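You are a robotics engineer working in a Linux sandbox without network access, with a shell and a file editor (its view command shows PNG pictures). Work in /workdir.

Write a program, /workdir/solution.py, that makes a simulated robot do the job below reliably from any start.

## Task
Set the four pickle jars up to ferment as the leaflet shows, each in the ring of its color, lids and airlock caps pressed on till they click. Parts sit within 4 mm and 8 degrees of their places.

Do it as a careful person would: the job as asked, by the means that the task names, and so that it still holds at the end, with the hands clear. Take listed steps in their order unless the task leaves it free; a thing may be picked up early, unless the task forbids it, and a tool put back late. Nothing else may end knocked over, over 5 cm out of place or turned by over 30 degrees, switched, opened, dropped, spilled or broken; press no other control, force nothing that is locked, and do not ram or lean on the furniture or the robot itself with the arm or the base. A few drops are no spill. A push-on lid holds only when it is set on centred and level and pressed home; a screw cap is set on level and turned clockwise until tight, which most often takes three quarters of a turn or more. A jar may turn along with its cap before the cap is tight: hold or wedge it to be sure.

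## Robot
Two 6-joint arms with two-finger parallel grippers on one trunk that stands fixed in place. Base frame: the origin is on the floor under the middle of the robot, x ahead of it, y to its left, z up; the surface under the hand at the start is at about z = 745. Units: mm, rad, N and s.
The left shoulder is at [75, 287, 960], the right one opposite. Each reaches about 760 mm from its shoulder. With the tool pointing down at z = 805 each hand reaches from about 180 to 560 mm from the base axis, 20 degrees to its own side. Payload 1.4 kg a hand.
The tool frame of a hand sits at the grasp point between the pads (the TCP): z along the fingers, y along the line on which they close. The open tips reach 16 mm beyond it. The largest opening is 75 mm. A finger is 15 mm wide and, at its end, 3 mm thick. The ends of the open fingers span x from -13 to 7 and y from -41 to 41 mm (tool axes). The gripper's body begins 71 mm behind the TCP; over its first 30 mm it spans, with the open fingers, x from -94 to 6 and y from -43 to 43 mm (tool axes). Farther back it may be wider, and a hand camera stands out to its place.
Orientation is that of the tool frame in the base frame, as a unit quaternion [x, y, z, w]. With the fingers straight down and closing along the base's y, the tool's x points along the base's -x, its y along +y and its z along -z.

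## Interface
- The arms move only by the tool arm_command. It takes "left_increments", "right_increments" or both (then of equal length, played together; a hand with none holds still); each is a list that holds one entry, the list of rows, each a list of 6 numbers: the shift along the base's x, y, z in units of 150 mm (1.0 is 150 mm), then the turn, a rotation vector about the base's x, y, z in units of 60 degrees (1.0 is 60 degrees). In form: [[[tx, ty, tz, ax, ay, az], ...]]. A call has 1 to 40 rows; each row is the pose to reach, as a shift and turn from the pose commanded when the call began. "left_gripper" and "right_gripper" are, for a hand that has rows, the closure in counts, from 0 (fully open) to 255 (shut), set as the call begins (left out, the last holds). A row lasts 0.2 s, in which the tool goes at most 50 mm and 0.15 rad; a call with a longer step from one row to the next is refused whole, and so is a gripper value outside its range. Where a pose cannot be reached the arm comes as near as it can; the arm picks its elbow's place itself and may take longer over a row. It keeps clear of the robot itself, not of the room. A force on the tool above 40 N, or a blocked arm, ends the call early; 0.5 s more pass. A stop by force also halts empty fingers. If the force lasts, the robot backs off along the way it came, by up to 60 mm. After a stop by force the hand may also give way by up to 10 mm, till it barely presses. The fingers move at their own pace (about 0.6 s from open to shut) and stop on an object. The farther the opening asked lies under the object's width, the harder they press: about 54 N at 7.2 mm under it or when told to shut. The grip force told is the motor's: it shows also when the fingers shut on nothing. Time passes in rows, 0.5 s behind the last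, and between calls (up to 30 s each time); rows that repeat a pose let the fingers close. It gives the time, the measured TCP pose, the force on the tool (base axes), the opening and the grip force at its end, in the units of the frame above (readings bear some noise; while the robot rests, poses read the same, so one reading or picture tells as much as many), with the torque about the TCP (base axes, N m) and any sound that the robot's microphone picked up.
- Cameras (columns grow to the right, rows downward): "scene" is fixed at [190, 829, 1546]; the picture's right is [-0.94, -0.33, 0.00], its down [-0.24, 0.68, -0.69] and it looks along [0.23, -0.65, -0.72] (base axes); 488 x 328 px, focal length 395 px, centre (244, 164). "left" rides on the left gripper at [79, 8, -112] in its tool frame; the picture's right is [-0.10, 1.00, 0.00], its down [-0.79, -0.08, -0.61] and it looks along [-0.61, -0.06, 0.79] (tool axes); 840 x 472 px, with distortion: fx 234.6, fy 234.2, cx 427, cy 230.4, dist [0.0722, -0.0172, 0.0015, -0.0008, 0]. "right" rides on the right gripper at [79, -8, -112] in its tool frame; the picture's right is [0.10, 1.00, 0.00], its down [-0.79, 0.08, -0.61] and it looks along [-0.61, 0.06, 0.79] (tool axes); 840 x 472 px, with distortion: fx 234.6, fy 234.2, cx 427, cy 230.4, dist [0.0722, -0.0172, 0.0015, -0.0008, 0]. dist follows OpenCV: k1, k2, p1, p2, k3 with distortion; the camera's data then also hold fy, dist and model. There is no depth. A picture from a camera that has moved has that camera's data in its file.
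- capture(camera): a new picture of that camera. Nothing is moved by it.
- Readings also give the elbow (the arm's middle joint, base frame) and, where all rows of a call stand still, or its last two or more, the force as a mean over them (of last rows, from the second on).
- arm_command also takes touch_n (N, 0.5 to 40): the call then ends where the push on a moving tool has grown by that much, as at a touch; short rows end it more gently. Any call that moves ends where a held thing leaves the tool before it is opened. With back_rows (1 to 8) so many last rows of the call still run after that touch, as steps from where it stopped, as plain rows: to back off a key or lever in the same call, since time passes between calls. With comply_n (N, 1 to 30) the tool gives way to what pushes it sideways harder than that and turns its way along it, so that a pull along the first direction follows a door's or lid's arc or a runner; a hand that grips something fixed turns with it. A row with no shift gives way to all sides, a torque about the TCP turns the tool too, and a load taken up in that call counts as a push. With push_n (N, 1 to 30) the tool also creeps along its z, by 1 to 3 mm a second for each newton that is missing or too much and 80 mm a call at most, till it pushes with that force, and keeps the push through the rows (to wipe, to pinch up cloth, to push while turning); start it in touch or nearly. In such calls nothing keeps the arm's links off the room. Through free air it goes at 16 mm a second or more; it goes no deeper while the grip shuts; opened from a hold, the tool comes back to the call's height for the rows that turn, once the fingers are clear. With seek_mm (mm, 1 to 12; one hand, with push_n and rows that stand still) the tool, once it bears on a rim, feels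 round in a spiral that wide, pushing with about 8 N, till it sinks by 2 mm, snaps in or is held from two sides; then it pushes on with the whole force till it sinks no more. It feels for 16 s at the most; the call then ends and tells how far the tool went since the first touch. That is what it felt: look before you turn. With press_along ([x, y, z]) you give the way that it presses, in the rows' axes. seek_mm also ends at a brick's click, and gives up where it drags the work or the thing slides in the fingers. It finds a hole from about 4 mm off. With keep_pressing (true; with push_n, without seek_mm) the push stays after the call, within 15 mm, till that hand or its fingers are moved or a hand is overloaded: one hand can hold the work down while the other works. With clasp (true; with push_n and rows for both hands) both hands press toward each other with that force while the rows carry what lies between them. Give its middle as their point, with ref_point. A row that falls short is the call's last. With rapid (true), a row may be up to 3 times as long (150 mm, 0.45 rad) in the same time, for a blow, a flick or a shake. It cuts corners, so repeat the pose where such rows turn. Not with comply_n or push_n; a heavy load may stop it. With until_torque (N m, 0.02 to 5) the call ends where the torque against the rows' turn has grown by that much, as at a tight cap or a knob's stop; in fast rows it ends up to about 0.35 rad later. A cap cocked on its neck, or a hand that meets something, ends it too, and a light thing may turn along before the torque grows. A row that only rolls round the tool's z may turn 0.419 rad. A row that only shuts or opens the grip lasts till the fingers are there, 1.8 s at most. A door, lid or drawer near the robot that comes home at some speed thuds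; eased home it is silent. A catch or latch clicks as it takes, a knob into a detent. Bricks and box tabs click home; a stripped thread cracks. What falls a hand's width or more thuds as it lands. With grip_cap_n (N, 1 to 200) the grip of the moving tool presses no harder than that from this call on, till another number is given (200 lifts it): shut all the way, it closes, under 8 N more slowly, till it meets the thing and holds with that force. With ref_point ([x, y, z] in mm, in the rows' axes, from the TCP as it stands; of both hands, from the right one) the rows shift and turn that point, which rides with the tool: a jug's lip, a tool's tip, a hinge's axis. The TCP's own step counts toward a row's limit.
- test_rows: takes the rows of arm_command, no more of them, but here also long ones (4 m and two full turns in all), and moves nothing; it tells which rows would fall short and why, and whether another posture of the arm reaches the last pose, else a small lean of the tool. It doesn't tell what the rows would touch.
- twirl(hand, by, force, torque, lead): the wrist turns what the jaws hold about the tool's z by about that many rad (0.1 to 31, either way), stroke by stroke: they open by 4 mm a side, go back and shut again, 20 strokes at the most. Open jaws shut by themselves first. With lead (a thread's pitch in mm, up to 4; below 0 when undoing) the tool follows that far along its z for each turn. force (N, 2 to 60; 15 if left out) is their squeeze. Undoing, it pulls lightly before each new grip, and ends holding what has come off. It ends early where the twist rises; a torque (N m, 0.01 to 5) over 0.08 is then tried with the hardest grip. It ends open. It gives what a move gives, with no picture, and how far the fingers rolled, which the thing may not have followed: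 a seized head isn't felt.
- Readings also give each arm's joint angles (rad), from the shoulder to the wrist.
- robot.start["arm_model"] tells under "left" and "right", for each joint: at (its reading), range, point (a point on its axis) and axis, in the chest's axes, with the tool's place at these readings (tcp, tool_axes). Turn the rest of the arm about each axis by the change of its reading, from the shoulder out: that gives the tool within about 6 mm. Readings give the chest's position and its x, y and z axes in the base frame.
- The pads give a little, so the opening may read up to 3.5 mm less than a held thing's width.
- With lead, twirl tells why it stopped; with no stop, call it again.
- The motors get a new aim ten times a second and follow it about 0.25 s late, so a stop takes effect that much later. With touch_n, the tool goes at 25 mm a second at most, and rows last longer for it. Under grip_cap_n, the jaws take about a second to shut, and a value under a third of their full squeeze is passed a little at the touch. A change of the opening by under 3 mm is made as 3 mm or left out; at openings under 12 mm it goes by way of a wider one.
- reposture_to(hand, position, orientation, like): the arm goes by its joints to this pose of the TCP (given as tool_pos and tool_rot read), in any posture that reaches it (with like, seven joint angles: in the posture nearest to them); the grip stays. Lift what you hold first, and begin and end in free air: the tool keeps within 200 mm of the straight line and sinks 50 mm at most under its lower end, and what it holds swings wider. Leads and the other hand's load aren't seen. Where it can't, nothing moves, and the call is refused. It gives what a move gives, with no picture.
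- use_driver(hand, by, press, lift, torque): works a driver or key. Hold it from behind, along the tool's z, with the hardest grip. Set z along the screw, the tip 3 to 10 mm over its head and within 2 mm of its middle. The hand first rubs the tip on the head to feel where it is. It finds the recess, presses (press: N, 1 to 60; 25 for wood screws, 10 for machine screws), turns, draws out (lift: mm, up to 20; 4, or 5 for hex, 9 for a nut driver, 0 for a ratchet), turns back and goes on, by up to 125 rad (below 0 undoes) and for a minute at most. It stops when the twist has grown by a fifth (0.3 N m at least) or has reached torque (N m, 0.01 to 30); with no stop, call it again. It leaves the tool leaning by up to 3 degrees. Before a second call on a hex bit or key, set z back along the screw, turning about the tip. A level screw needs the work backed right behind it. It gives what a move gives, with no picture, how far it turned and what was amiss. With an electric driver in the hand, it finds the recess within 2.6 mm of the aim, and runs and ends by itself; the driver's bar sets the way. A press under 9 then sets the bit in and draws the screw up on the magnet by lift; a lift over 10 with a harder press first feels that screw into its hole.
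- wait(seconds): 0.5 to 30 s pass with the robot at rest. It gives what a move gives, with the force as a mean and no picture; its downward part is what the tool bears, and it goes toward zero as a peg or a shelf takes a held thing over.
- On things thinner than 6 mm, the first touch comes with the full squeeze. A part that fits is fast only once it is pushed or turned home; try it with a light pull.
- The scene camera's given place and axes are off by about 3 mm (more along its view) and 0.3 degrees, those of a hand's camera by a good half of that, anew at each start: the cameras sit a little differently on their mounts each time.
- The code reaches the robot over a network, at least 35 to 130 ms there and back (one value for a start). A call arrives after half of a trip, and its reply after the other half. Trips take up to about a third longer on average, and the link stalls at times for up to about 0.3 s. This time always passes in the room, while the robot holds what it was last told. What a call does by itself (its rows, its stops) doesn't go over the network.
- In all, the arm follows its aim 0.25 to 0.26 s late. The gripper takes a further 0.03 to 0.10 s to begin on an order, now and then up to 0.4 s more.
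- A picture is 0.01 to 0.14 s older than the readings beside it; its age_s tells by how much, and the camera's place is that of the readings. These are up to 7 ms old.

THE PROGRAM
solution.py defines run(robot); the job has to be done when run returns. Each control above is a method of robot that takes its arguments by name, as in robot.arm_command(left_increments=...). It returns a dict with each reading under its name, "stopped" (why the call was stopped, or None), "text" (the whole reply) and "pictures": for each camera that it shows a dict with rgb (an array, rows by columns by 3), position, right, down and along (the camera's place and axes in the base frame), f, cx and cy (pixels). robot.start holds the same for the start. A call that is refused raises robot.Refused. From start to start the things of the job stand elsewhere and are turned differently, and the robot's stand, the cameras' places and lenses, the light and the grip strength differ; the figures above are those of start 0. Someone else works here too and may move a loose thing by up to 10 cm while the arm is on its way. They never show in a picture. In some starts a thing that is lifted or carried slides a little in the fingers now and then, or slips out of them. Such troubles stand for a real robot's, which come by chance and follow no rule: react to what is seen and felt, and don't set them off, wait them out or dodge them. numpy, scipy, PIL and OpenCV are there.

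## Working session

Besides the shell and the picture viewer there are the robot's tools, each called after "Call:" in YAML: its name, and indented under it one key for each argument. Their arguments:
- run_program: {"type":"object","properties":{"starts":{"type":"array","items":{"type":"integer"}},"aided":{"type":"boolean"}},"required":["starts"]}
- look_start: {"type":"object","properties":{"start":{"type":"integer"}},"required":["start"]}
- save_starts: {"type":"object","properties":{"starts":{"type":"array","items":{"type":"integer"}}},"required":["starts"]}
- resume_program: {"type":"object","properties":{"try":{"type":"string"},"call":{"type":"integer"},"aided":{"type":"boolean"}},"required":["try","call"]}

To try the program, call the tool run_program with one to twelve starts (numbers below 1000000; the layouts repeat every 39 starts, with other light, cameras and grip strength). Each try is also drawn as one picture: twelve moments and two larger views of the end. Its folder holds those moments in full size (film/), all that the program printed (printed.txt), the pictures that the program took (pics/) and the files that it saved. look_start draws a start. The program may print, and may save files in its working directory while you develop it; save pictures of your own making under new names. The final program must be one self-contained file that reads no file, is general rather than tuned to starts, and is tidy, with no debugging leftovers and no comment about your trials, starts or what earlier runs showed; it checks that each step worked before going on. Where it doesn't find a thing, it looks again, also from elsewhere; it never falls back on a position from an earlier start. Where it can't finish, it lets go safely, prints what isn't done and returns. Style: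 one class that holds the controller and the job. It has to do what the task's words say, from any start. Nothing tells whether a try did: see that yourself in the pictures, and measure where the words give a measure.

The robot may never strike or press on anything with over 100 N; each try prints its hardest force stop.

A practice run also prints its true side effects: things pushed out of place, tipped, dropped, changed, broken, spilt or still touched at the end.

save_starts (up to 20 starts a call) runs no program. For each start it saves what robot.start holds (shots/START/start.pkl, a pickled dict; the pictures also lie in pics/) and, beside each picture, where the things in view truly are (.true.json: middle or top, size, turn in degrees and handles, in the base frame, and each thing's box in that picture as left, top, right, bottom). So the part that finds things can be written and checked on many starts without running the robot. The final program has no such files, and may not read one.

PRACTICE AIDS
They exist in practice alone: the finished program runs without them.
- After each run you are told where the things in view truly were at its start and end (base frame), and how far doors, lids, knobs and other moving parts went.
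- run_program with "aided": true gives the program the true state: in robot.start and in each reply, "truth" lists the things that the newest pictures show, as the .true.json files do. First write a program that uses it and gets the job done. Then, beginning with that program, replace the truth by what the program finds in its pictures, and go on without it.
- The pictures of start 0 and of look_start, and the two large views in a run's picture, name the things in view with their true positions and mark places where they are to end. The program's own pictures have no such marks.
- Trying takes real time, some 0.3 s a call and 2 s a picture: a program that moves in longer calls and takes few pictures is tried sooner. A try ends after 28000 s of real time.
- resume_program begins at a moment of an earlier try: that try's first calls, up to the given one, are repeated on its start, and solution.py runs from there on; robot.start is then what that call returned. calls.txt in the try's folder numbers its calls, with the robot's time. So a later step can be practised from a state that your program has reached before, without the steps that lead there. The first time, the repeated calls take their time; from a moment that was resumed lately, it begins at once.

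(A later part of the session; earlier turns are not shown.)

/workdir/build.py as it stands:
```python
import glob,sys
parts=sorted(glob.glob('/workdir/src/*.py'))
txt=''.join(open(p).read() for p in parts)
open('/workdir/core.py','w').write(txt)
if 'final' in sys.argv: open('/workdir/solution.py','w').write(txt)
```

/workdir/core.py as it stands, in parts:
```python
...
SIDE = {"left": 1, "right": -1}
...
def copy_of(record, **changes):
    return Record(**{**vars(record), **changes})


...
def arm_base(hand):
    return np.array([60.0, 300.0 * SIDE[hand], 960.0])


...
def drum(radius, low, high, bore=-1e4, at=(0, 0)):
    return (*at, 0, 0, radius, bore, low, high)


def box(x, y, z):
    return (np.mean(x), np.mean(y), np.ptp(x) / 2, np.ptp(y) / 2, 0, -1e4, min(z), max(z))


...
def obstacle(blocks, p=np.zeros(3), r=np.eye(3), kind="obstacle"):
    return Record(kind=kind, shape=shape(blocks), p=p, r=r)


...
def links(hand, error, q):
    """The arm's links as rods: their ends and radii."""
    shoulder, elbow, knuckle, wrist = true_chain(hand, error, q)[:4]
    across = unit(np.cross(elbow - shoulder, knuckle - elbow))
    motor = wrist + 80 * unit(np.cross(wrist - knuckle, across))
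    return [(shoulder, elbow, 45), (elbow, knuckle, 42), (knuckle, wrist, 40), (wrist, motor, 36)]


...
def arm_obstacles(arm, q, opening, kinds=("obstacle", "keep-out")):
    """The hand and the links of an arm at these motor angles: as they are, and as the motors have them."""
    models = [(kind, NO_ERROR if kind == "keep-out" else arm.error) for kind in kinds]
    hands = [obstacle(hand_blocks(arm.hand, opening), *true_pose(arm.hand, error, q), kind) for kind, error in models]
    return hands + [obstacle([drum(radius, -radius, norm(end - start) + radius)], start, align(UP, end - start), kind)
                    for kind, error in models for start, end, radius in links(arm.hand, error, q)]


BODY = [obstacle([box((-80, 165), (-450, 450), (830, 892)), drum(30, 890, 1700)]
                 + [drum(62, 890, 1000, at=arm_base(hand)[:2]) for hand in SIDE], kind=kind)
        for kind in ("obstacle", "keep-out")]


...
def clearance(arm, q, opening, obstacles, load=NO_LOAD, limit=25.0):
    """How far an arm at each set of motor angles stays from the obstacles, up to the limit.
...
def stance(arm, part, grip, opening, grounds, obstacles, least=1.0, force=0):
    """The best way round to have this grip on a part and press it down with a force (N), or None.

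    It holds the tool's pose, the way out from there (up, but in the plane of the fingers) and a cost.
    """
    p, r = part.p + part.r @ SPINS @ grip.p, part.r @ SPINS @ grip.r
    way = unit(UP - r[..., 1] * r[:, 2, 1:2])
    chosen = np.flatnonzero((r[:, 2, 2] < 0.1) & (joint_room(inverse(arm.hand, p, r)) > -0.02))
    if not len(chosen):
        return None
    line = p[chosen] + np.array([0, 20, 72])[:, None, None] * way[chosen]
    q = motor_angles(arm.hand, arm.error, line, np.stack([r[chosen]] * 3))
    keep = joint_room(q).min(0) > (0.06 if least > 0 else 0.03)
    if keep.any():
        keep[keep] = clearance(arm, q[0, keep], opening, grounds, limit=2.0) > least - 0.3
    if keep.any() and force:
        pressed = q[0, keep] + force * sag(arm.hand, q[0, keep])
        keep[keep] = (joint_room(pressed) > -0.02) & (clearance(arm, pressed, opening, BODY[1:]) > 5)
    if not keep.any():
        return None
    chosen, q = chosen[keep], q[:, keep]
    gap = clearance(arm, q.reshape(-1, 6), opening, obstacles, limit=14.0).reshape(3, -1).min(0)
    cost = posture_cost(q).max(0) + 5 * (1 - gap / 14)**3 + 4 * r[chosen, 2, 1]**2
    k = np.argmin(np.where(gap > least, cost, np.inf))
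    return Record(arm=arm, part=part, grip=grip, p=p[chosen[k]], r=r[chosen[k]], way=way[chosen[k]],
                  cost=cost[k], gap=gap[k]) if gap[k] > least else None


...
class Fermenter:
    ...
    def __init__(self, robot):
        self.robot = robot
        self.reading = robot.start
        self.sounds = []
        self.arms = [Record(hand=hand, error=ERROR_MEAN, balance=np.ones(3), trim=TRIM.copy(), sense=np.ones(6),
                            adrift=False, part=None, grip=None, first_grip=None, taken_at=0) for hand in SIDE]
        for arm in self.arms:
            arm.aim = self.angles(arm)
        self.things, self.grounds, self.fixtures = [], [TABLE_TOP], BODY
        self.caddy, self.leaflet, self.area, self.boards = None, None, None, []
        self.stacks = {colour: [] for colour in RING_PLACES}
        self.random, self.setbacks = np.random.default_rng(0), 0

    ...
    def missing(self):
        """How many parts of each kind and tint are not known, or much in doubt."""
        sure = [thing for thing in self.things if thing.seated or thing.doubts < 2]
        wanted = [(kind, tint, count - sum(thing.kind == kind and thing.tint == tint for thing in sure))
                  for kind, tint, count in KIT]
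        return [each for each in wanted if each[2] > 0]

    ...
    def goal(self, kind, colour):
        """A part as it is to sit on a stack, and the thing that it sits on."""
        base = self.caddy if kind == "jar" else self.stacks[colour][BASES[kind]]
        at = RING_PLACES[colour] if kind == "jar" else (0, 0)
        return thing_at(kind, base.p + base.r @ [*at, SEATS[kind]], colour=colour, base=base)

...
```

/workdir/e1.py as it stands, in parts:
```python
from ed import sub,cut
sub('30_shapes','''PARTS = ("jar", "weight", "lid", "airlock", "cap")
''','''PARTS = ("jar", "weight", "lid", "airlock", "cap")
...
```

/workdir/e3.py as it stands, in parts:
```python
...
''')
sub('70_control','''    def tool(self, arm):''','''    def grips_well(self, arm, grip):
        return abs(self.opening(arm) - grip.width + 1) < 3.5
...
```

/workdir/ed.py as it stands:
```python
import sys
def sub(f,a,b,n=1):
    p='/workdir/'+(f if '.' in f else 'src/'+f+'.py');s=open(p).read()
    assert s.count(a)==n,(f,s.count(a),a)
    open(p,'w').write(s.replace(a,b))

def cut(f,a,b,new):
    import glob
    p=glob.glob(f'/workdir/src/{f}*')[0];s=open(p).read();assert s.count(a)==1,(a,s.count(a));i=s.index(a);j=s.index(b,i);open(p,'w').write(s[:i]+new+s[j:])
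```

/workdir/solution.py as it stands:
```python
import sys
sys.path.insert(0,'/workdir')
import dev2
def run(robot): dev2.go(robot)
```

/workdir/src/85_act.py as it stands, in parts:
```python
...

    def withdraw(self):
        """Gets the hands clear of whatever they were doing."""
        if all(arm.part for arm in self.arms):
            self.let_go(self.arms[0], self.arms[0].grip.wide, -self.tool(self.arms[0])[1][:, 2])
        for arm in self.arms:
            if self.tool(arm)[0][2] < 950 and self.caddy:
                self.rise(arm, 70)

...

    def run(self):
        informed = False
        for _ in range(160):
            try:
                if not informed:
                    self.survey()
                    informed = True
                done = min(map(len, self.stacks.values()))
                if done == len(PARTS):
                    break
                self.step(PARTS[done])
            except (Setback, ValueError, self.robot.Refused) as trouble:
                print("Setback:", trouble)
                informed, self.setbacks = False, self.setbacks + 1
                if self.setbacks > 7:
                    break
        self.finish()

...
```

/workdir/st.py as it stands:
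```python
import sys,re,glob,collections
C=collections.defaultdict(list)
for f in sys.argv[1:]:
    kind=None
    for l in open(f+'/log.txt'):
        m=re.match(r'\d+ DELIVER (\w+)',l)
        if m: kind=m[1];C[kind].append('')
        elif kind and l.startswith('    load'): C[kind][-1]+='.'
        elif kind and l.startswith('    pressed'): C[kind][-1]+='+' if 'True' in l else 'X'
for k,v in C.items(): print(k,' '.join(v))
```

Call:
run_program:
  starts: [158,184,166,169,180,185,189,186]
  aided: true

```text
start 158: the program ran to its end; ended at 1414 s after 804 calls; force stops 0; side effects: none; picture: runs/035_start158/film.png
truly, at the start (base frame, mm): fermenting caddy middle [490.0, -50.0, 762.0], turned -90.0 degrees; cucumber pickle jar middle [571.0, 213.0, 804.0], turned 117.0 degrees; pickling weight middle [464.0, 239.0, 768.0], turned -80.0 degrees; airlock middle [348.0, -487.0, 775.0], turned -170.0 degrees; carrot pickle jar middle [473.0, 396.0, 801.0], turned -5.0 degrees; pickling weight middle [363.0, 105.0, 768.0], turned -143.0 degrees; airlock middle [535.0, -491.0, 775.0], turned -44.0 degrees; cabbage pickle jar middle [585.0, 358.0, 804.0], turned 85.0 degrees; pickling weight middle [348.0, 309.0, 768.0], turned 93.0 degrees; airlock middle [633.0, -472.0, 775.0], turned 1.0 degrees; lemon pickle jar middle [462.0, 148.0, 804.0], turned -50.0 degrees; pickling weight middle [370.0, 190.0, 768.0], turned 79.0 degrees; airlock middle [448.0, -505.0, 775.0], turned -45.0 degrees; fermenting lid middle [560.0, -250.0, 768.0], turned -90.0 degrees; airlock cap middle [329.0, -219.0, 759.0], turned 155.0 degrees; fermenting lid middle [557.0, -328.0, 768.0], turned -104.0 degrees
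truly, at the end (base frame, mm): fermenting caddy middle [490.0, -50.0, 762.0], turned -90.0 degrees; cucumber pickle jar middle [541.0, 1.0, 809.0], turned 98.0 degrees; pickling weight middle [440.0, -2.0, 839.0], turned -112.0 degrees; airlock middle [440.0, -1.0, 886.0], turned -101.0 degrees; carrot pickle jar middle [541.0, -101.0, 809.0], turned -85.0 degrees; pickling weight middle [540.0, 2.0, 839.0], turned -162.0 degrees; airlock middle [541.0, 1.0, 886.0], turned 6.0 degrees; cabbage pickle jar middle [440.0, -1.0, 809.0], turned 45.0 degrees; pickling weight middle [441.0, -100.0, 839.0], turned 44.0 degrees; airlock middle [440.0, -100.0, 886.0], turned 52.0 degrees; lemon pickle jar middle [440.0, -100.0, 809.0], turned -82.0 degrees; pickling weight middle [541.0, -99.0, 839.0], turned 37.0 degrees; airlock middle [541.0, -100.0, 886.0], turned 5.0 degrees; fermenting lid middle [440.0, -100.0, 861.0], turned -70.0 degrees; airlock cap middle [440.0, -1.0, 913.0], turned 136.0 degrees; fermenting lid middle [541.0, -101.0, 861.0], turned -91.0 degrees
END [5, 5, 5, 5] calls 804 t 1414 cpu 212

start 184: the program ran to its end; ended at 1246 s after 761 calls; force stops 0; side effects: none; picture: runs/035_start184/film.png
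truly, at the start (base frame, mm): fermenting caddy middle [398.0, 24.0, 762.0], turned -94.0 degrees; cucumber pickle jar middle [497.0, 354.0, 804.0], turned -79.0 degrees; pickling weight middle [385.0, 357.0, 768.0], turned 32.0 degrees; airlock middle [582.0, -309.0, 775.0], turned 97.0 degrees; carrot pickle jar middle [405.0, 442.0, 804.0], turned -104.0 degrees; pickling weight middle [263.0, 245.0, 767.0], turned 101.0 degrees; airlock middle [330.0, -302.0, 785.0], turned -6.0 degrees; cabbage pickle jar middle [490.0, 485.0, 804.0], turned -91.0 degrees; pickling weight middle [303.0, 412.0, 768.0], turned 56.0 degrees; airlock middle [271.0, -265.0, 775.0], turned 67.0 degrees; lemon pickle jar middle [571.0, 231.0, 800.0], turned 42.0 degrees; pickling weight middle [288.0, 323.0, 768.0], turned -134.0 degrees; airlock middle [508.0, -407.0, 775.0], turned 126.0 degrees; fermenting lid middle [570.0, -116.0, 764.0], turned 166.0 degrees; airlock cap middle [286.0, -164.0, 761.0], turned 134.0 degrees; fermenting lid middle [510.0, -240.0, 768.0], turned -90.0 degrees
truly, at the end (base frame, mm): fermenting caddy middle [398.0, 24.0, 762.0], turned -95.0 degrees; cucumber pickle jar middle [453.0, 70.0, 809.0], turned -119.0 degrees; pickling weight middle [444.0, -30.0, 839.0], turned -20.0 degrees; airlock middle [352.0, 78.0, 886.0], turned 150.0 degrees; carrot pickle jar middle [444.0, -29.0, 809.0], turned -164.0 degrees; pickling weight middle [351.0, 77.0, 839.0], turned -1.0 degrees; airlock middle [344.0, -21.0, 886.0], turned 23.0 degrees; cabbage pickle jar middle [352.0, 78.0, 809.0], turned -141.0 degrees; pickling weight middle [451.0, 70.0, 839.0], turned -5.0 degrees; airlock middle [453.0, 70.0, 886.0], turned 109.0 degrees; lemon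 pickle jar middle [344.0, -21.0, 809.0], turned -9.0 degrees; pickling weight middle [344.0, -22.0, 839.0], turned 137.0 degrees; airlock middle [444.0, -29.0, 886.0], turned 176.0 degrees; fermenting lid middle [344.0, -21.0, 861.0], turned -172.0 degrees; airlock cap middle [453.0, 70.0, 913.0], turned 164.0 degrees; fermenting lid middle [444.0, -29.0, 861.0], turned -61.0 degrees
END [5, 5, 5, 5] calls 761 t 1246 cpu 126

start 166: the program ran to its end; ended at 1707 s after 1073 calls; force stops 0; side effects: none; picture: runs/035_start166/film.png
truly, at the start (base frame, mm): fermenting caddy middle [397.0, 66.0, 762.0], turned -90.0 degrees; cucumber pickle jar middle [518.0, 364.0, 804.0], turned -75.0 degrees; pickling weight middle [429.0, 356.0, 768.0], turned -85.0 degrees; airlock middle [292.0, -290.0, 785.0], turned -2.0 degrees; carrot pickle jar middle [389.0, 470.0, 804.0], turned 27.0 degrees; pickling weight middle [348.0, 231.0, 768.0], turned -152.0 degrees; airlock middle [434.0, -373.0, 785.0], turned 34.0 degrees; cabbage pickle jar middle [579.0, 463.0, 800.0], turned -154.0 degrees; pickling weight middle [291.0, 420.0, 768.0], turned 134.0 degrees; airlock middle [269.0, -355.0, 775.0], turned 11.0 degrees; lemon pickle jar middle [482.0, 273.0, 804.0], turned 172.0 degrees; pickling weight middle [329.0, 301.0, 768.0], turned 65.0 degrees; airlock middle [338.0, -391.0, 775.0], turned 77.0 degrees; fermenting lid middle [506.0, -118.0, 768.0], turned -37.0 degrees; airlock cap middle [282.0, -132.0, 761.0], turned -48.0 degrees; fermenting lid middle [553.0, -205.0, 768.0], turned 176.0 degrees
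truly, at the end (base frame, mm): fermenting caddy middle [398.0, 66.0, 762.0], turned -90.0 degrees; cucumber pickle jar middle [448.0, 116.0, 809.0], turned -105.0 degrees; pickling weight middle [447.0, 116.0, 839.0], turned -116.0 degrees; airlock middle [447.0, 15.0, 886.0], turned -13.0 degrees; carrot pickle jar middle [448.0, 15.0, 809.0], turned -48.0 degrees; pickling weight middle [447.0, 16.0, 839.0], turned -171.0 degrees; airlock middle [348.0, 117.0, 886.0], turned 94.0 degrees; cabbage pickle jar middle [348.0, 117.0, 809.0], turned 153.0 degrees; pickling weight middle [346.0, 18.0, 839.0], turned 67.0 degrees; airlock middle [347.0, 17.0, 886.0], turned 121.0 degrees; lemon pickle jar middle [347.0, 17.0, 809.0], turned 132.0 degrees; pickling weight middle [349.0, 116.0, 839.0], turned -11.0 degrees; airlock middle [448.0, 116.0, 886.0], turned 157.0 degrees; fermenting lid middle [348.0, 117.0, 861.0], turned -8.0 degrees; airlock cap middle [348.0, 117.0, 913.0], turned 4.0 degrees; fermenting lid middle [347.0, 17.0, 861.0], turned -150.0 degrees
Setback: the jar has slipped out of the left hand
Setback: the jar has slipped out of the left hand
Setback: the weight has slipped out of the left hand
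Setback: the weight has slipped out of the left hand
END [5, 5, 5, 5] calls 1073 t 1707 cpu 183

start 169: the program ran to its end; ended at 1302 s after 823 calls; force stops 0; side effects: none; picture: runs/035_start169/film.png
truly, at the start (base frame, mm): fermenting caddy middle [453.0, -35.0, 762.0], turned -94.0 degrees; cucumber pickle jar middle [535.0, 255.0, 804.0], turned -81.0 degrees; pickling weight middle [455.0, 232.0, 768.0], turned 9.0 degrees; airlock middle [513.0, -481.0, 775.0], turned -128.0 degrees; carrot pickle jar middle [441.0, 385.0, 804.0], turned 23.0 degrees; pickling weight middle [410.0, 112.0, 765.0], turned -159.0 degrees; airlock middle [397.0, -492.0, 775.0], turned 61.0 degrees; cabbage pickle jar middle [540.0, 372.0, 804.0], turned -36.0 degrees; pickling weight middle [336.0, 329.0, 768.0], turned -171.0 degrees; airlock middle [637.0, -368.0, 775.0], turned -153.0 degrees; lemon pickle jar middle [533.0, 165.0, 804.0], turned -116.0 degrees; pickling weight middle [361.0, 241.0, 768.0], turned 45.0 degrees; airlock middle [327.0, -506.0, 775.0], turned -47.0 degrees; fermenting lid middle [555.0, -223.0, 768.0], turned 139.0 degrees; airlock cap middle [332.0, -224.0, 761.0], turned -1.0 degrees; fermenting lid middle [567.0, -320.0, 768.0], turned 5.0 degrees
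truly, at the end (base frame, mm): fermenting caddy middle [453.0, -35.0, 762.0], turned -94.0 degrees; cucumber pickle jar middle [507.0, 11.0, 809.0], turned -115.0 degrees; pickling weight middle [499.0, -90.0, 839.0], turned -21.0 degrees; airlock middle [407.0, 18.0, 886.0], turned -58.0 degrees; carrot pickle jar middle [500.0, -89.0, 809.0], turned -26.0 degrees; pickling weight middle [409.0, 18.0, 839.0], turned -111.0 degrees; airlock middle [500.0, -88.0, 886.0], turned 112.0 degrees; cabbage pickle jar middle [407.0, 18.0, 809.0], turned -76.0 degrees; pickling weight middle [401.0, -82.0, 839.0], turned 140.0 degrees; airlock middle [400.0, -81.0, 886.0], turned -114.0 degrees; lemon pickle jar middle [400.0, -81.0, 809.0], turned -146.0 degrees; pickling weight middle [507.0, 11.0, 839.0], turned 11.0 degrees; airlock middle [506.0, 11.0, 886.0], turned 34.0 degrees; fermenting lid middle [407.0, 18.0, 861.0], turned 168.0 degrees; airlock cap middle [506.0, 11.0, 913.0], turned 29.0 degrees; fermenting lid middle [400.0, -81.0, 861.0], turned 35.0 degrees
Setback: the weight has slipped out of the left hand
END [5, 5, 5, 5] calls 823 t 1302 cpu 145

start 180: the program ran to its end; ended at 1185 s after 754 calls; force stops 0; side effects: none; picture: runs/035_start180/film.png
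truly, at the start (base frame, mm): fermenting caddy middle [386.0, -10.0, 762.0], turned -90.0 degrees; cucumber pickle jar middle [493.0, 307.0, 804.0], turned 43.0 degrees; pickling weight middle [354.0, 312.0, 768.0], turned -85.0 degrees; airlock middle [440.0, -444.0, 775.0], turned -14.0 degrees; carrot pickle jar middle [337.0, 416.0, 804.0], turned 146.0 degrees; pickling weight middle [372.0, 170.0, 765.0], turned -64.0 degrees; airlock middle [343.0, -434.0, 775.0], turned 87.0 degrees; cabbage pickle jar middle [461.0, 411.0, 804.0], turned -24.0 degrees; pickling weight middle [238.0, 364.0, 768.0], turned 105.0 degrees; airlock middle [541.0, -450.0, 775.0], turned 164.0 degrees; lemon pickle jar middle [527.0, 202.0, 800.0], turned -155.0 degrees; pickling weight middle [274.0, 274.0, 768.0], turned 150.0 degrees; airlock middle [221.0, -367.0, 775.0], turned -6.0 degrees; fermenting lid middle [526.0, -188.0, 765.0], turned -120.0 degrees; airlock cap middle [265.0, -180.0, 761.0], turned -90.0 degrees; fermenting lid middle [460.0, -290.0, 768.0], turned -90.0 degrees
truly, at the end (base frame, mm): fermenting caddy middle [386.0, -10.0, 762.0], turned -90.0 degrees; cucumber pickle jar middle [437.0, 39.0, 809.0], turned 13.0 degrees; pickling weight middle [436.0, 39.0, 839.0], turned -113.0 degrees; airlock middle [437.0, 39.0, 886.0], turned 47.0 degrees; carrot pickle jar middle [436.0, -61.0, 809.0], turned 86.0 degrees; pickling weight middle [437.0, -61.0, 839.0], turned -54.0 degrees; airlock middle [336.0, 39.0, 886.0], turned 156.0 degrees; cabbage pickle jar middle [336.0, 39.0, 809.0], turned -94.0 degrees; pickling weight middle [336.0, 39.0, 839.0], turned -15.0 degrees; airlock middle [436.0, -61.0, 886.0], turned -145.0 degrees; lemon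 pickle jar middle [336.0, -60.0, 809.0], turned 154.0 degrees; pickling weight middle [337.0, -61.0, 839.0], turned 149.0 degrees; airlock middle [337.0, -60.0, 886.0], turned 113.0 degrees; fermenting lid middle [336.0, -60.0, 861.0], turned -92.0 degrees; airlock cap middle [436.0, -61.0, 913.0], turned -100.0 degrees; fermenting lid middle [436.0, -61.0, 861.0], turned -60.0 degrees
END [5, 5, 5, 5] calls 754 t 1185 cpu 128

start 185: the program ran to its end; ended at 1395 s after 899 calls; force stops 0; side effects: none; picture: runs/035_start185/film.png
truly, at the start (base frame, mm): fermenting caddy middle [465.0, 72.0, 762.0], turned 173.0 degrees; cucumber pickle jar middle [511.0, 361.0, 804.0], turned -72.0 degrees; pickling weight middle [433.0, 326.0, 768.0], turned -6.0 degrees; airlock middle [629.0, -365.0, 775.0], turned -169.0 degrees; carrot pickle jar middle [475.0, 460.0, 804.0], turned -105.0 degrees; pickling weight middle [551.0, 277.0, 768.0], turned -120.0 degrees; airlock middle [464.0, -330.0, 785.0], turned 13.0 degrees; cabbage pickle jar middle [565.0, 461.0, 804.0], turned -85.0 degrees; pickling weight middle [342.0, 458.0, 768.0], turned 54.0 degrees; airlock middle [627.0, -308.0, 775.0], turned 167.0 degrees; lemon pickle jar middle [317.0, 260.0, 800.0], turned -98.0 degrees; pickling weight middle [339.0, 344.0, 768.0], turned -42.0 degrees; airlock middle [409.0, -395.0, 775.0], turned -67.0 degrees; fermenting lid middle [619.0, -121.0, 764.0], turned -29.0 degrees; airlock cap middle [348.0, -109.0, 761.0], turned 89.0 degrees; fermenting lid middle [615.0, -240.0, 767.0], turned 88.0 degrees
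truly, at the end (base frame, mm): fermenting caddy middle [465.0, 73.0, 762.0], turned 173.0 degrees; cucumber pickle jar middle [508.0, 16.0, 809.0], turned -84.0 degrees; pickling weight middle [422.0, 127.0, 839.0], turned -26.0 degrees; airlock middle [408.0, 30.0, 886.0], turned -119.0 degrees; carrot pickle jar middle [408.0, 30.0, 809.0], turned -165.0 degrees; pickling weight middle [408.0, 30.0, 839.0], turned -160.0 degrees; airlock middle [521.0, 116.0, 886.0], turned 63.0 degrees; cabbage pickle jar middle [522.0, 116.0, 809.0], turned -125.0 degrees; pickling weight middle [509.0, 15.0, 839.0], turned -6.0 degrees; airlock middle [508.0, 16.0, 886.0], turned -143.0 degrees; lemon pickle jar middle [422.0, 129.0, 809.0], turned -78.0 degrees; pickling weight middle [521.0, 116.0, 839.0], turned -71.0 degrees; airlock middle [423.0, 128.0, 886.0], turned -7.0 degrees; fermenting lid middle [508.0, 16.0, 861.0], turned -9.0 degrees; airlock cap middle [423.0, 128.0, 913.0], turned 158.0 degrees; fermenting lid middle [408.0, 30.0, 861.0], turned 125.0 degrees
Setback: the jar has slipped out of the left hand
Setback: stopped in row 7 (left hand): the held thing left the tool; the commanded pose is now the measured one
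Setback: the jar has slipped out of the left hand
END [5, 5, 5, 5] calls 899 t 1395 cpu 143

start 189: the program ran to its end; ended at 1355 s after 830 calls; force stops 0; side effects: none; picture: runs/035_start189/film.png
truly, at the start (base frame, mm): fermenting caddy middle [585.0, -54.0, 762.0], turned -87.0 degrees; cucumber pickle jar middle [678.0, 237.0, 804.0], turned -81.0 degrees; pickling weight middle [572.0, 248.0, 768.0], turned 92.0 degrees; airlock middle [582.0, -504.0, 762.0], turned 16.0 degrees; carrot pickle jar middle [428.0, 301.0, 800.0], turned 84.0 degrees; pickling weight middle [551.0, 158.0, 768.0], turned 102.0 degrees; airlock middle [723.0, -487.0, 775.0], turned 69.0 degrees; cabbage pickle jar middle [679.0, 327.0, 804.0], turned -86.0 degrees; pickling weight middle [454.0, 384.0, 765.0], turned -12.0 degrees; airlock middle [419.0, -492.0, 775.0], turned 178.0 degrees; lemon pickle jar middle [705.0, 123.0, 804.0], turned 159.0 degrees; pickling weight middle [464.0, 183.0, 768.0], turned -53.0 degrees; airlock middle [477.0, -503.0, 775.0], turned 119.0 degrees; fermenting lid middle [729.0, -255.0, 764.0], turned -123.0 degrees; airlock cap middle [443.0, -245.0, 761.0], turned 132.0 degrees; fermenting lid middle [660.0, -340.0, 768.0], turned -90.0 degrees
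truly, at the end (base frame, mm): fermenting caddy middle [585.0, -54.0, 762.0], turned -87.0 degrees; cucumber pickle jar middle [633.0, -1.0, 809.0], turned -112.0 degrees; pickling weight middle [631.0, -1.0, 839.0], turned 72.0 degrees; airlock middle [533.0, -6.0, 886.0], turned 15.0 degrees; carrot pickle jar middle [638.0, -101.0, 809.0], turned 62.0 degrees; pickling weight middle [538.0, -108.0, 839.0], turned 65.0 degrees; airlock middle [538.0, -107.0, 886.0], turned 76.0 degrees; cabbage pickle jar middle [533.0, -7.0, 809.0], turned -126.0 degrees; pickling weight middle [533.0, -8.0, 839.0], turned -115.0 degrees; airlock middle [633.0, -1.0, 886.0], turned -121.0 degrees; lemon pickle jar middle [538.0, -107.0, 809.0], turned 129.0 degrees; pickling weight middle [637.0, -99.0, 839.0], turned -85.0 degrees; airlock middle [638.0, -101.0, 886.0], turned 160.0 degrees; fermenting lid middle [538.0, -107.0, 861.0], turned -114.0 degrees; airlock cap middle [633.0, -1.0, 913.0], turned 173.0 degrees; fermenting lid middle [638.0, -101.0, 861.0], turned -70.0 degrees
Setback: the airlock does not show where it was
END [5, 5, 5, 5] calls 830 t 1355 cpu 123

start 186: the program ran to its end; ended at 1504 s after 945 calls; force stops 0; side effects: none; picture: runs/035_start186/film.png
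truly, at the start (base frame, mm): fermenting caddy middle [478.0, -45.0, 762.0], turned -89.0 degrees; cucumber pickle jar middle [558.0, 241.0, 804.0], turned -77.0 degrees; pickling weight middle [476.0, 208.0, 768.0], turned 157.0 degrees; airlock middle [401.0, -496.0, 775.0], turned 154.0 degrees; carrot pickle jar middle [464.0, 327.0, 804.0], turned -102.0 degrees; pickling weight middle [395.0, 129.0, 768.0], turned -52.0 degrees; airlock middle [639.0, -400.0, 775.0], turned -147.0 degrees; cabbage pickle jar middle [553.0, 396.0, 800.0], turned 40.0 degrees; pickling weight middle [318.0, 332.0, 766.0], turned -10.0 degrees; airlock middle [491.0, -412.0, 785.0], turned 82.0 degrees; lemon pickle jar middle [592.0, 136.0, 804.0], turned -88.0 degrees; pickling weight middle [363.0, 214.0, 768.0], turned 164.0 degrees; airlock middle [478.0, -589.0, 760.0], turned -179.0 degrees; fermenting lid middle [568.0, -268.0, 768.0], turned 100.0 degrees; airlock cap middle [355.0, -239.0, 761.0], turned -89.0 degrees; fermenting lid middle [552.0, -345.0, 768.0], turned -89.0 degrees
truly, at the end (base frame, mm): fermenting caddy middle [478.0, -45.0, 762.0], turned -89.0 degrees; cucumber pickle jar middle [528.0, 6.0, 809.0], turned -105.0 degrees; pickling weight middle [527.0, 7.0, 839.0], turned 138.0 degrees; airlock middle [529.0, 6.0, 886.0], turned -145.0 degrees; carrot pickle jar middle [529.0, -94.0, 809.0], turned -152.0 degrees; pickling weight middle [529.0, -93.0, 839.0], turned -73.0 degrees; airlock middle [427.0, 4.0, 886.0], turned -97.0 degrees; airlock middle [529.0, -93.0, 886.0], turned 131.0 degrees; lemon pickle jar middle [429.0, -96.0, 809.0], turned -117.0 degrees; pickling weight middle [430.0, -97.0, 839.0], turned 133.0 degrees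; airlock middle [430.0, -96.0, 886.0], turned -120.0 degrees; fermenting lid middle [528.0, 6.0, 861.0], turned 131.0 degrees; airlock cap middle [529.0, 6.0, 913.0], turned -58.0 degrees; fermenting lid middle [427.0, 4.0, 861.0], turned -39.0 degrees; airlock cap middle [529.0, -93.0, 913.0], turned -59.0 degrees; fermenting lid middle [429.0, -96.0, 861.0], turned -59.0 degrees
Setback: the airlock has to be taken anew
END [5, 5, 5, 5] calls 945 t 1504 cpu 149
```

```bash
cd /workdir; for r in runs/035_*; do echo -n "${r:14} "; python3 st.py $r | tr '\n' '|'; echo; done; grep -B9 -A9 '!! Setback: stopped' runs/035_start185/log.txt | cut -c1-160; echo ==; grep -B14 '!! Setback' runs/035_start186/log.txt | cut -c1-165; grep -B2 '!! Setback' runs/035_start189/log.txt | cut -c1-165
```

```text
158 jar .....+ .....+ .....+ . . ...X...+|weight ....+ ...+ ...+ ..+|lid ......+ ...+ ...+ ....+|airlock ...+ ...+ ...+ ....+|cap ...+ ..+ ....+ ...+|
166 jar ....+ ...+ ..+   ...+|weight  ...+ ...+ ...+ ....+|lid ...+ ..+ ..+ ..+|airlock ..+ ...+ ...+ ...+|cap ...+ ...+ ...+ ..+|
169 jar ....+ ....+ ...+ ...+|weight ....+ ...+ ..+ ...+|lid ....+ ..+ ....+ ..+|airlock ..+ ..+ ...+ ...+|cap ....+ ...+ ...+ ...+|
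180 jar ...+ ...+ ...+ ..+|weight .....+ ..+ ....+ ...+|lid ..+ ..+ ...+ ..+|airlock ....+ ......+ ...+ .....+|cap ...+ ...+ ....+ ....+|
184 jar ...+ ....+ ....+ ..+|weight ....+ ...+ ....+ ....+|lid ....+ .....+ ..+ ....+|airlock ....+ ...+ ...+ ....+|cap ....+ ..+ ...+ ...+|
185 jar  .....+ .....+ ...+ ...+|weight ....+ .....+ ...+ ..+|lid ......+ ..+ ...+ ..+|airlock ..+ ....+ ..+ ..+|cap ..+ ..+ ...+ ..+|
186 jar .....X....X....+ ...X......+ ....+ .....+|weight ...+ ...+ ...+ .....+|lid ..+ ...... ..+ ...+ ...+|airlock ....+ .....+ ...X...+ ... ..+|cap ...+ .....+ ...+ .....+|
189 jar .....+ .....+ ....+ ....+|weight ....+ ..+ ...+ ..+|lid ...+ ..+ ..+ ..+|airlock ..X..+ ..+ ...+ ....+|cap ...X..+ ..+ ..+ ...+|
85 DELIVER jar green left lean 21 drop 0 gap 14.0
    EXTRA 87 {'stopped': 'stopped in row 7 (left hand): the held thing left the tool; the commanded pose is now the measured one'}
!! Setback: the jar has slipped out of the left hand
87 SURVEY 
WORLD 165 n 20 caddy [466.7  76.9 744.4] [0, 0, 0, 0] l(471,-108,768;0|80/82) l(474,-236,768;0|81/81) l(623,-116,764;13|68/77) l(619,-235,767;18|64/79) c(402,-2
165 FETCH jar left [507.7 323.2 803.7] tilt 0 lean 21 w60 h60 gap 14.0 t=240 cpu=62
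    sight 169 [-0.6 -0.2  0.2] 0.4deg [57] hv [ 0.1  0.4 -0.1]
    down miss [-0.2 -0.1 -0.1] F [0.4 1.2 2.7] trim [ 2.4 -3.6 -4.2  3.2  1.9  3.2] [ 1  1  1 -1  1  1]
    EXTRA 173 {'stopped': 'stopped in row 7 (left hand): the held thing left the tool; the commanded pose is now the measured one'}
!! Setback: stopped in row 7 (left hand): the held thing left the tool; the commanded pose is now the measured one
173 SURVEY 
    EXTRA 175 {'stopped': 'stopped in row 8 (left hand): the held thing left the tool; the commanded pose is now the measured one'}
!! Setback: the jar has slipped out of the left hand
175 SURVEY 
WORLD 250 n 20 caddy [466.8  76.8 744.5] [0, 0, 0, 0] l(471,-108,768;0|79/82) l(474,-236,768;0|81/81) l(623,-116,764;13|65/78) l(619,-235,767;18|65/79) c(403,-2
250 FETCH jar left [502.  327.5 803.9] tilt 1 lean 29 w60 h53 gap 14.0 t=364 cpu=73
    sight 254 [ 0.5 -0.5  0.1] 0.7deg [62] hv [1.1 0.2 0. ]
    down miss [-1.1  0.1 -0.2] F [0.1 0.  3.1] trim [ 0.  -8.9  4.2 -5.2 -1.   3.2] [-1  1  1 -1 -1  1]
    lift 259 [0. 0. 0.] 0.0deg [65] 65 1
==
    sits 670 True [53] [-1.4 -0.9  1.3] 1.3deg
670 FETCH airlock right [ 499.8 -573.3  758.9] tilt 91 lean 90 w30 h40 gap 14.0 t=1057 cpu=115
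    sight 674 [0.9 1.1 0.2] 1.5deg [54] hv [-3.5  1.  -4.6]
    sight 676 [0.  0.5 0.1] 0.8deg [54] hv [-1.2  1.1 -4.3]
    sight 678 [-0.4  0.1  0.1] 0.5deg [55] hv [ 2.4 -2.2  3.3]
    down miss [-0.6  0.2  1.8] F [-1.3 -0.4  3.5] trim [ -0.2  -6.3 -14.   10.    0.9   3.4] [ 1  1  1 -1  1  1]
    lift 684 [0. 0. 0.] 0.0deg [57] 57 1
    width 29.2 grip [ 5.3 -3.6 -2.1]
684 DELIVER airlock yellow right lean 90 drop 0 gap 14.0
    load 690 [-2.5 -3.5  1.3] 0.3deg goal [-0.7  1.2  0. ] off [-3.3 -6.3 41.4] tilt 1.4 (64, 50, 56) ? hv [ 2.4 -2.2  3.3]
    load 693 [0.6 0.2 0.7] 1.8deg goal [0.1 0.  0. ] off [ 1.5  3.4 26.4] tilt 2.0 (63, 50, 49) ? hv [1.8 2.6 0.7]
    load 696 [ 1.  -0.5  3.4] 1.3deg goal [0.6 0.6 0. ] off [ 0.2  1.  27. ] tilt 1.4 (61, 52, 49) ? hv [ 0.4  1.7 -1.4]
696 PUT DOWN
    down miss [-0.6 -0.   0.2] F [ 4.2 -1.2  5.8] trim [-0.1 -8.5 -3.4  5.7  5.3 -1.9] [ 1  1  1 -1  1  1]
!! Setback: the airlock has to be taken anew
    sight 555 [-0.7  1.7 -0.1] 0.3deg [43] hv [-0.2 -0.4 -0.5]
    sight 557 [0. 0. 0.] 0.0deg [39] hv [-0.2  1.  -0.7]
!! Setback: the airlock does not show where it was
```

```bash
cd /workdir && export OMP_NUM_THREADS=1 && cat > /tmp/e.py <<'E'
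from ed import sub, cut
sub('70_control','''        self.reading = robot.start
''','''        self.troubles = Setback, ValueError, cv2.error, robot.Refused
        self.reading = robot.start
''')
s=open('src/85_act.py').read().replace('except (Setback, ValueError, self.robot.Refused) as trouble:','except self.troubles as trouble:');open('src/85_act.py','w').write(s)
sub('30_shapes','''BODY = [obstacle([box((-80, 165), (-450, 450), (830, 892)), drum(30, 890, 1700)]
                 + [drum(62, 890, 1000, at=arm_base(hand)[:2]) for hand in SIDE], kind=kind)
        for kind in ("obstacle", "keep-out")]
''','''TRUNK = obstacle([box((-80, 165), (-450, 450), (830, 892)), drum(30, 890, 1700)]
                 + [drum(62, 890, 1000, at=arm_base(hand)[:2]) for hand in SIDE])
TRUNK_KEEP_OUT = copy_of(TRUNK, kind="keep-out")
BODY = [TRUNK, TRUNK_KEEP_OUT]
''')
sub('60_plan','clearance(arm, pressed, opening, BODY[1:])','clearance(arm, pressed, opening, [TRUNK_KEEP_OUT])')
sub('30_shapes','"""The hand and the links of an arm at these motor angles: as they are, and as the motors have them."""','"""An arm at these motor angles, as it is and as the motors have it: first the hands, then the links."""')
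sub('85_act','''    def withdraw(self):''','''    def withdraw(self):''')
sub('85_act','''    def run(self):
''','''    def run(self):
        """Works through the kinds of part in the leaflet's order, and looks round again after each setback."""
''')
E
PYTHONPATH=. python3 /tmp/e.py && python3 build.py final && python3 - <<'E'
import ast,re,collections
src=open('/workdir/solution.py').read();t=ast.parse(src)
names=collections.Counter(re.findall(r'[A-Za-z_]\w*',src))
defs=[n.name for n in ast.walk(t) if isinstance(n,(ast.FunctionDef,ast.ClassDef))]+[x.id for n in t.body if isinstance(n,ast.Assign) for tg in n.targets for x in ast.walk(tg) if isinstance(x,ast.Name)]
print('unused',[d for d in defs if names[d]<2])
for f in ast.walk(t):
    if isinstance(f,ast.FunctionDef):
        st={n.id for n in ast.walk(f) if isinstance(n,ast.Name) and isinstance(n.ctx,ast.Store)}|{a.arg for a in f.args.args}
        ld={n.id for n in ast.walk(f) if isinstance(n,ast.Name) and isinstance(n.ctx,ast.Load)}
        if st-ld-{'_','self'}: print(f.name,st-ld-{'_','self'})
print([m for m in ('contextlib','functools','itertools','linalg','ndimage','sparse') if names[m]<2], len(src.split('\n')), max(map(len,src.split('\n'))))
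L=src.split('\n')
for i,l in enumerate(L):
    if l.startswith(('def ','class ','# ---')) and not L[i-1].startswith('@') and (L[i-1] or L[i-2]): print('blank',i+1,l[:50])
    if l.startswith(('    def ','    # ----')) and L[i-1] and not L[i-1].strip().endswith(('"""',':')): print('blank',i+1,l[:50])
print(re.findall(r'open\(|pickle|truth|start \d',src))
E
grep -n "^# ----" -B2 solution.py | head -40; python3 -c "import solution"
```

```text
unused ['__init__']
adjust {'error'}
look_at_place {'count'}
[] 2061 120
blank 16 # ------------------------------------------------
[]
14-from scipy.spatial.transform import Rotation
15-
16:# ---------------------------------------------------------------------------------- geometry
--
152-
153-
154:# ------------------------------------------------------------------------------- calibration
--
324-
325-
326:# ------------------------------------------------------------------------------------ shapes
--
528-
529-
530:# --------------------------------------------------------------------------- contour fitting
--
739-
740-
741:# ------------------------------------------------------------------------------ finding things
--
1104-
1105-
1106:# ---------------------------------------------------------------------------------- planning
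--
1311-
1312-
1313:# ------------------------------------------------------------------------ controller and job
```

```bash
cd /workdir && cat > /tmp/e.py <<'E'
from ed import sub, cut
sub('75_look','''        for kind, tint, count in self.missing():
            if kind == goal.kind''','''        for kind, tint, _ in self.missing():
            if kind == goal.kind''')
E
PYTHONPATH=. python3 /tmp/e.py && python3 build.py final && python3 -c "import solution" && md5sum solution.py && cp solution.py final_036.py && python3 -c "print([(s,s%39) for s in (1000,1003,1007,1011,1014,1020,1026,1033)])"
```

```text
625b02c2e94e0c511b75011f0ba290d9  solution.py
[(1000, 25), (1003, 28), (1007, 32), (1011, 36), (1014, 0), (1020, 6), (1026, 12), (1033, 19)]
```

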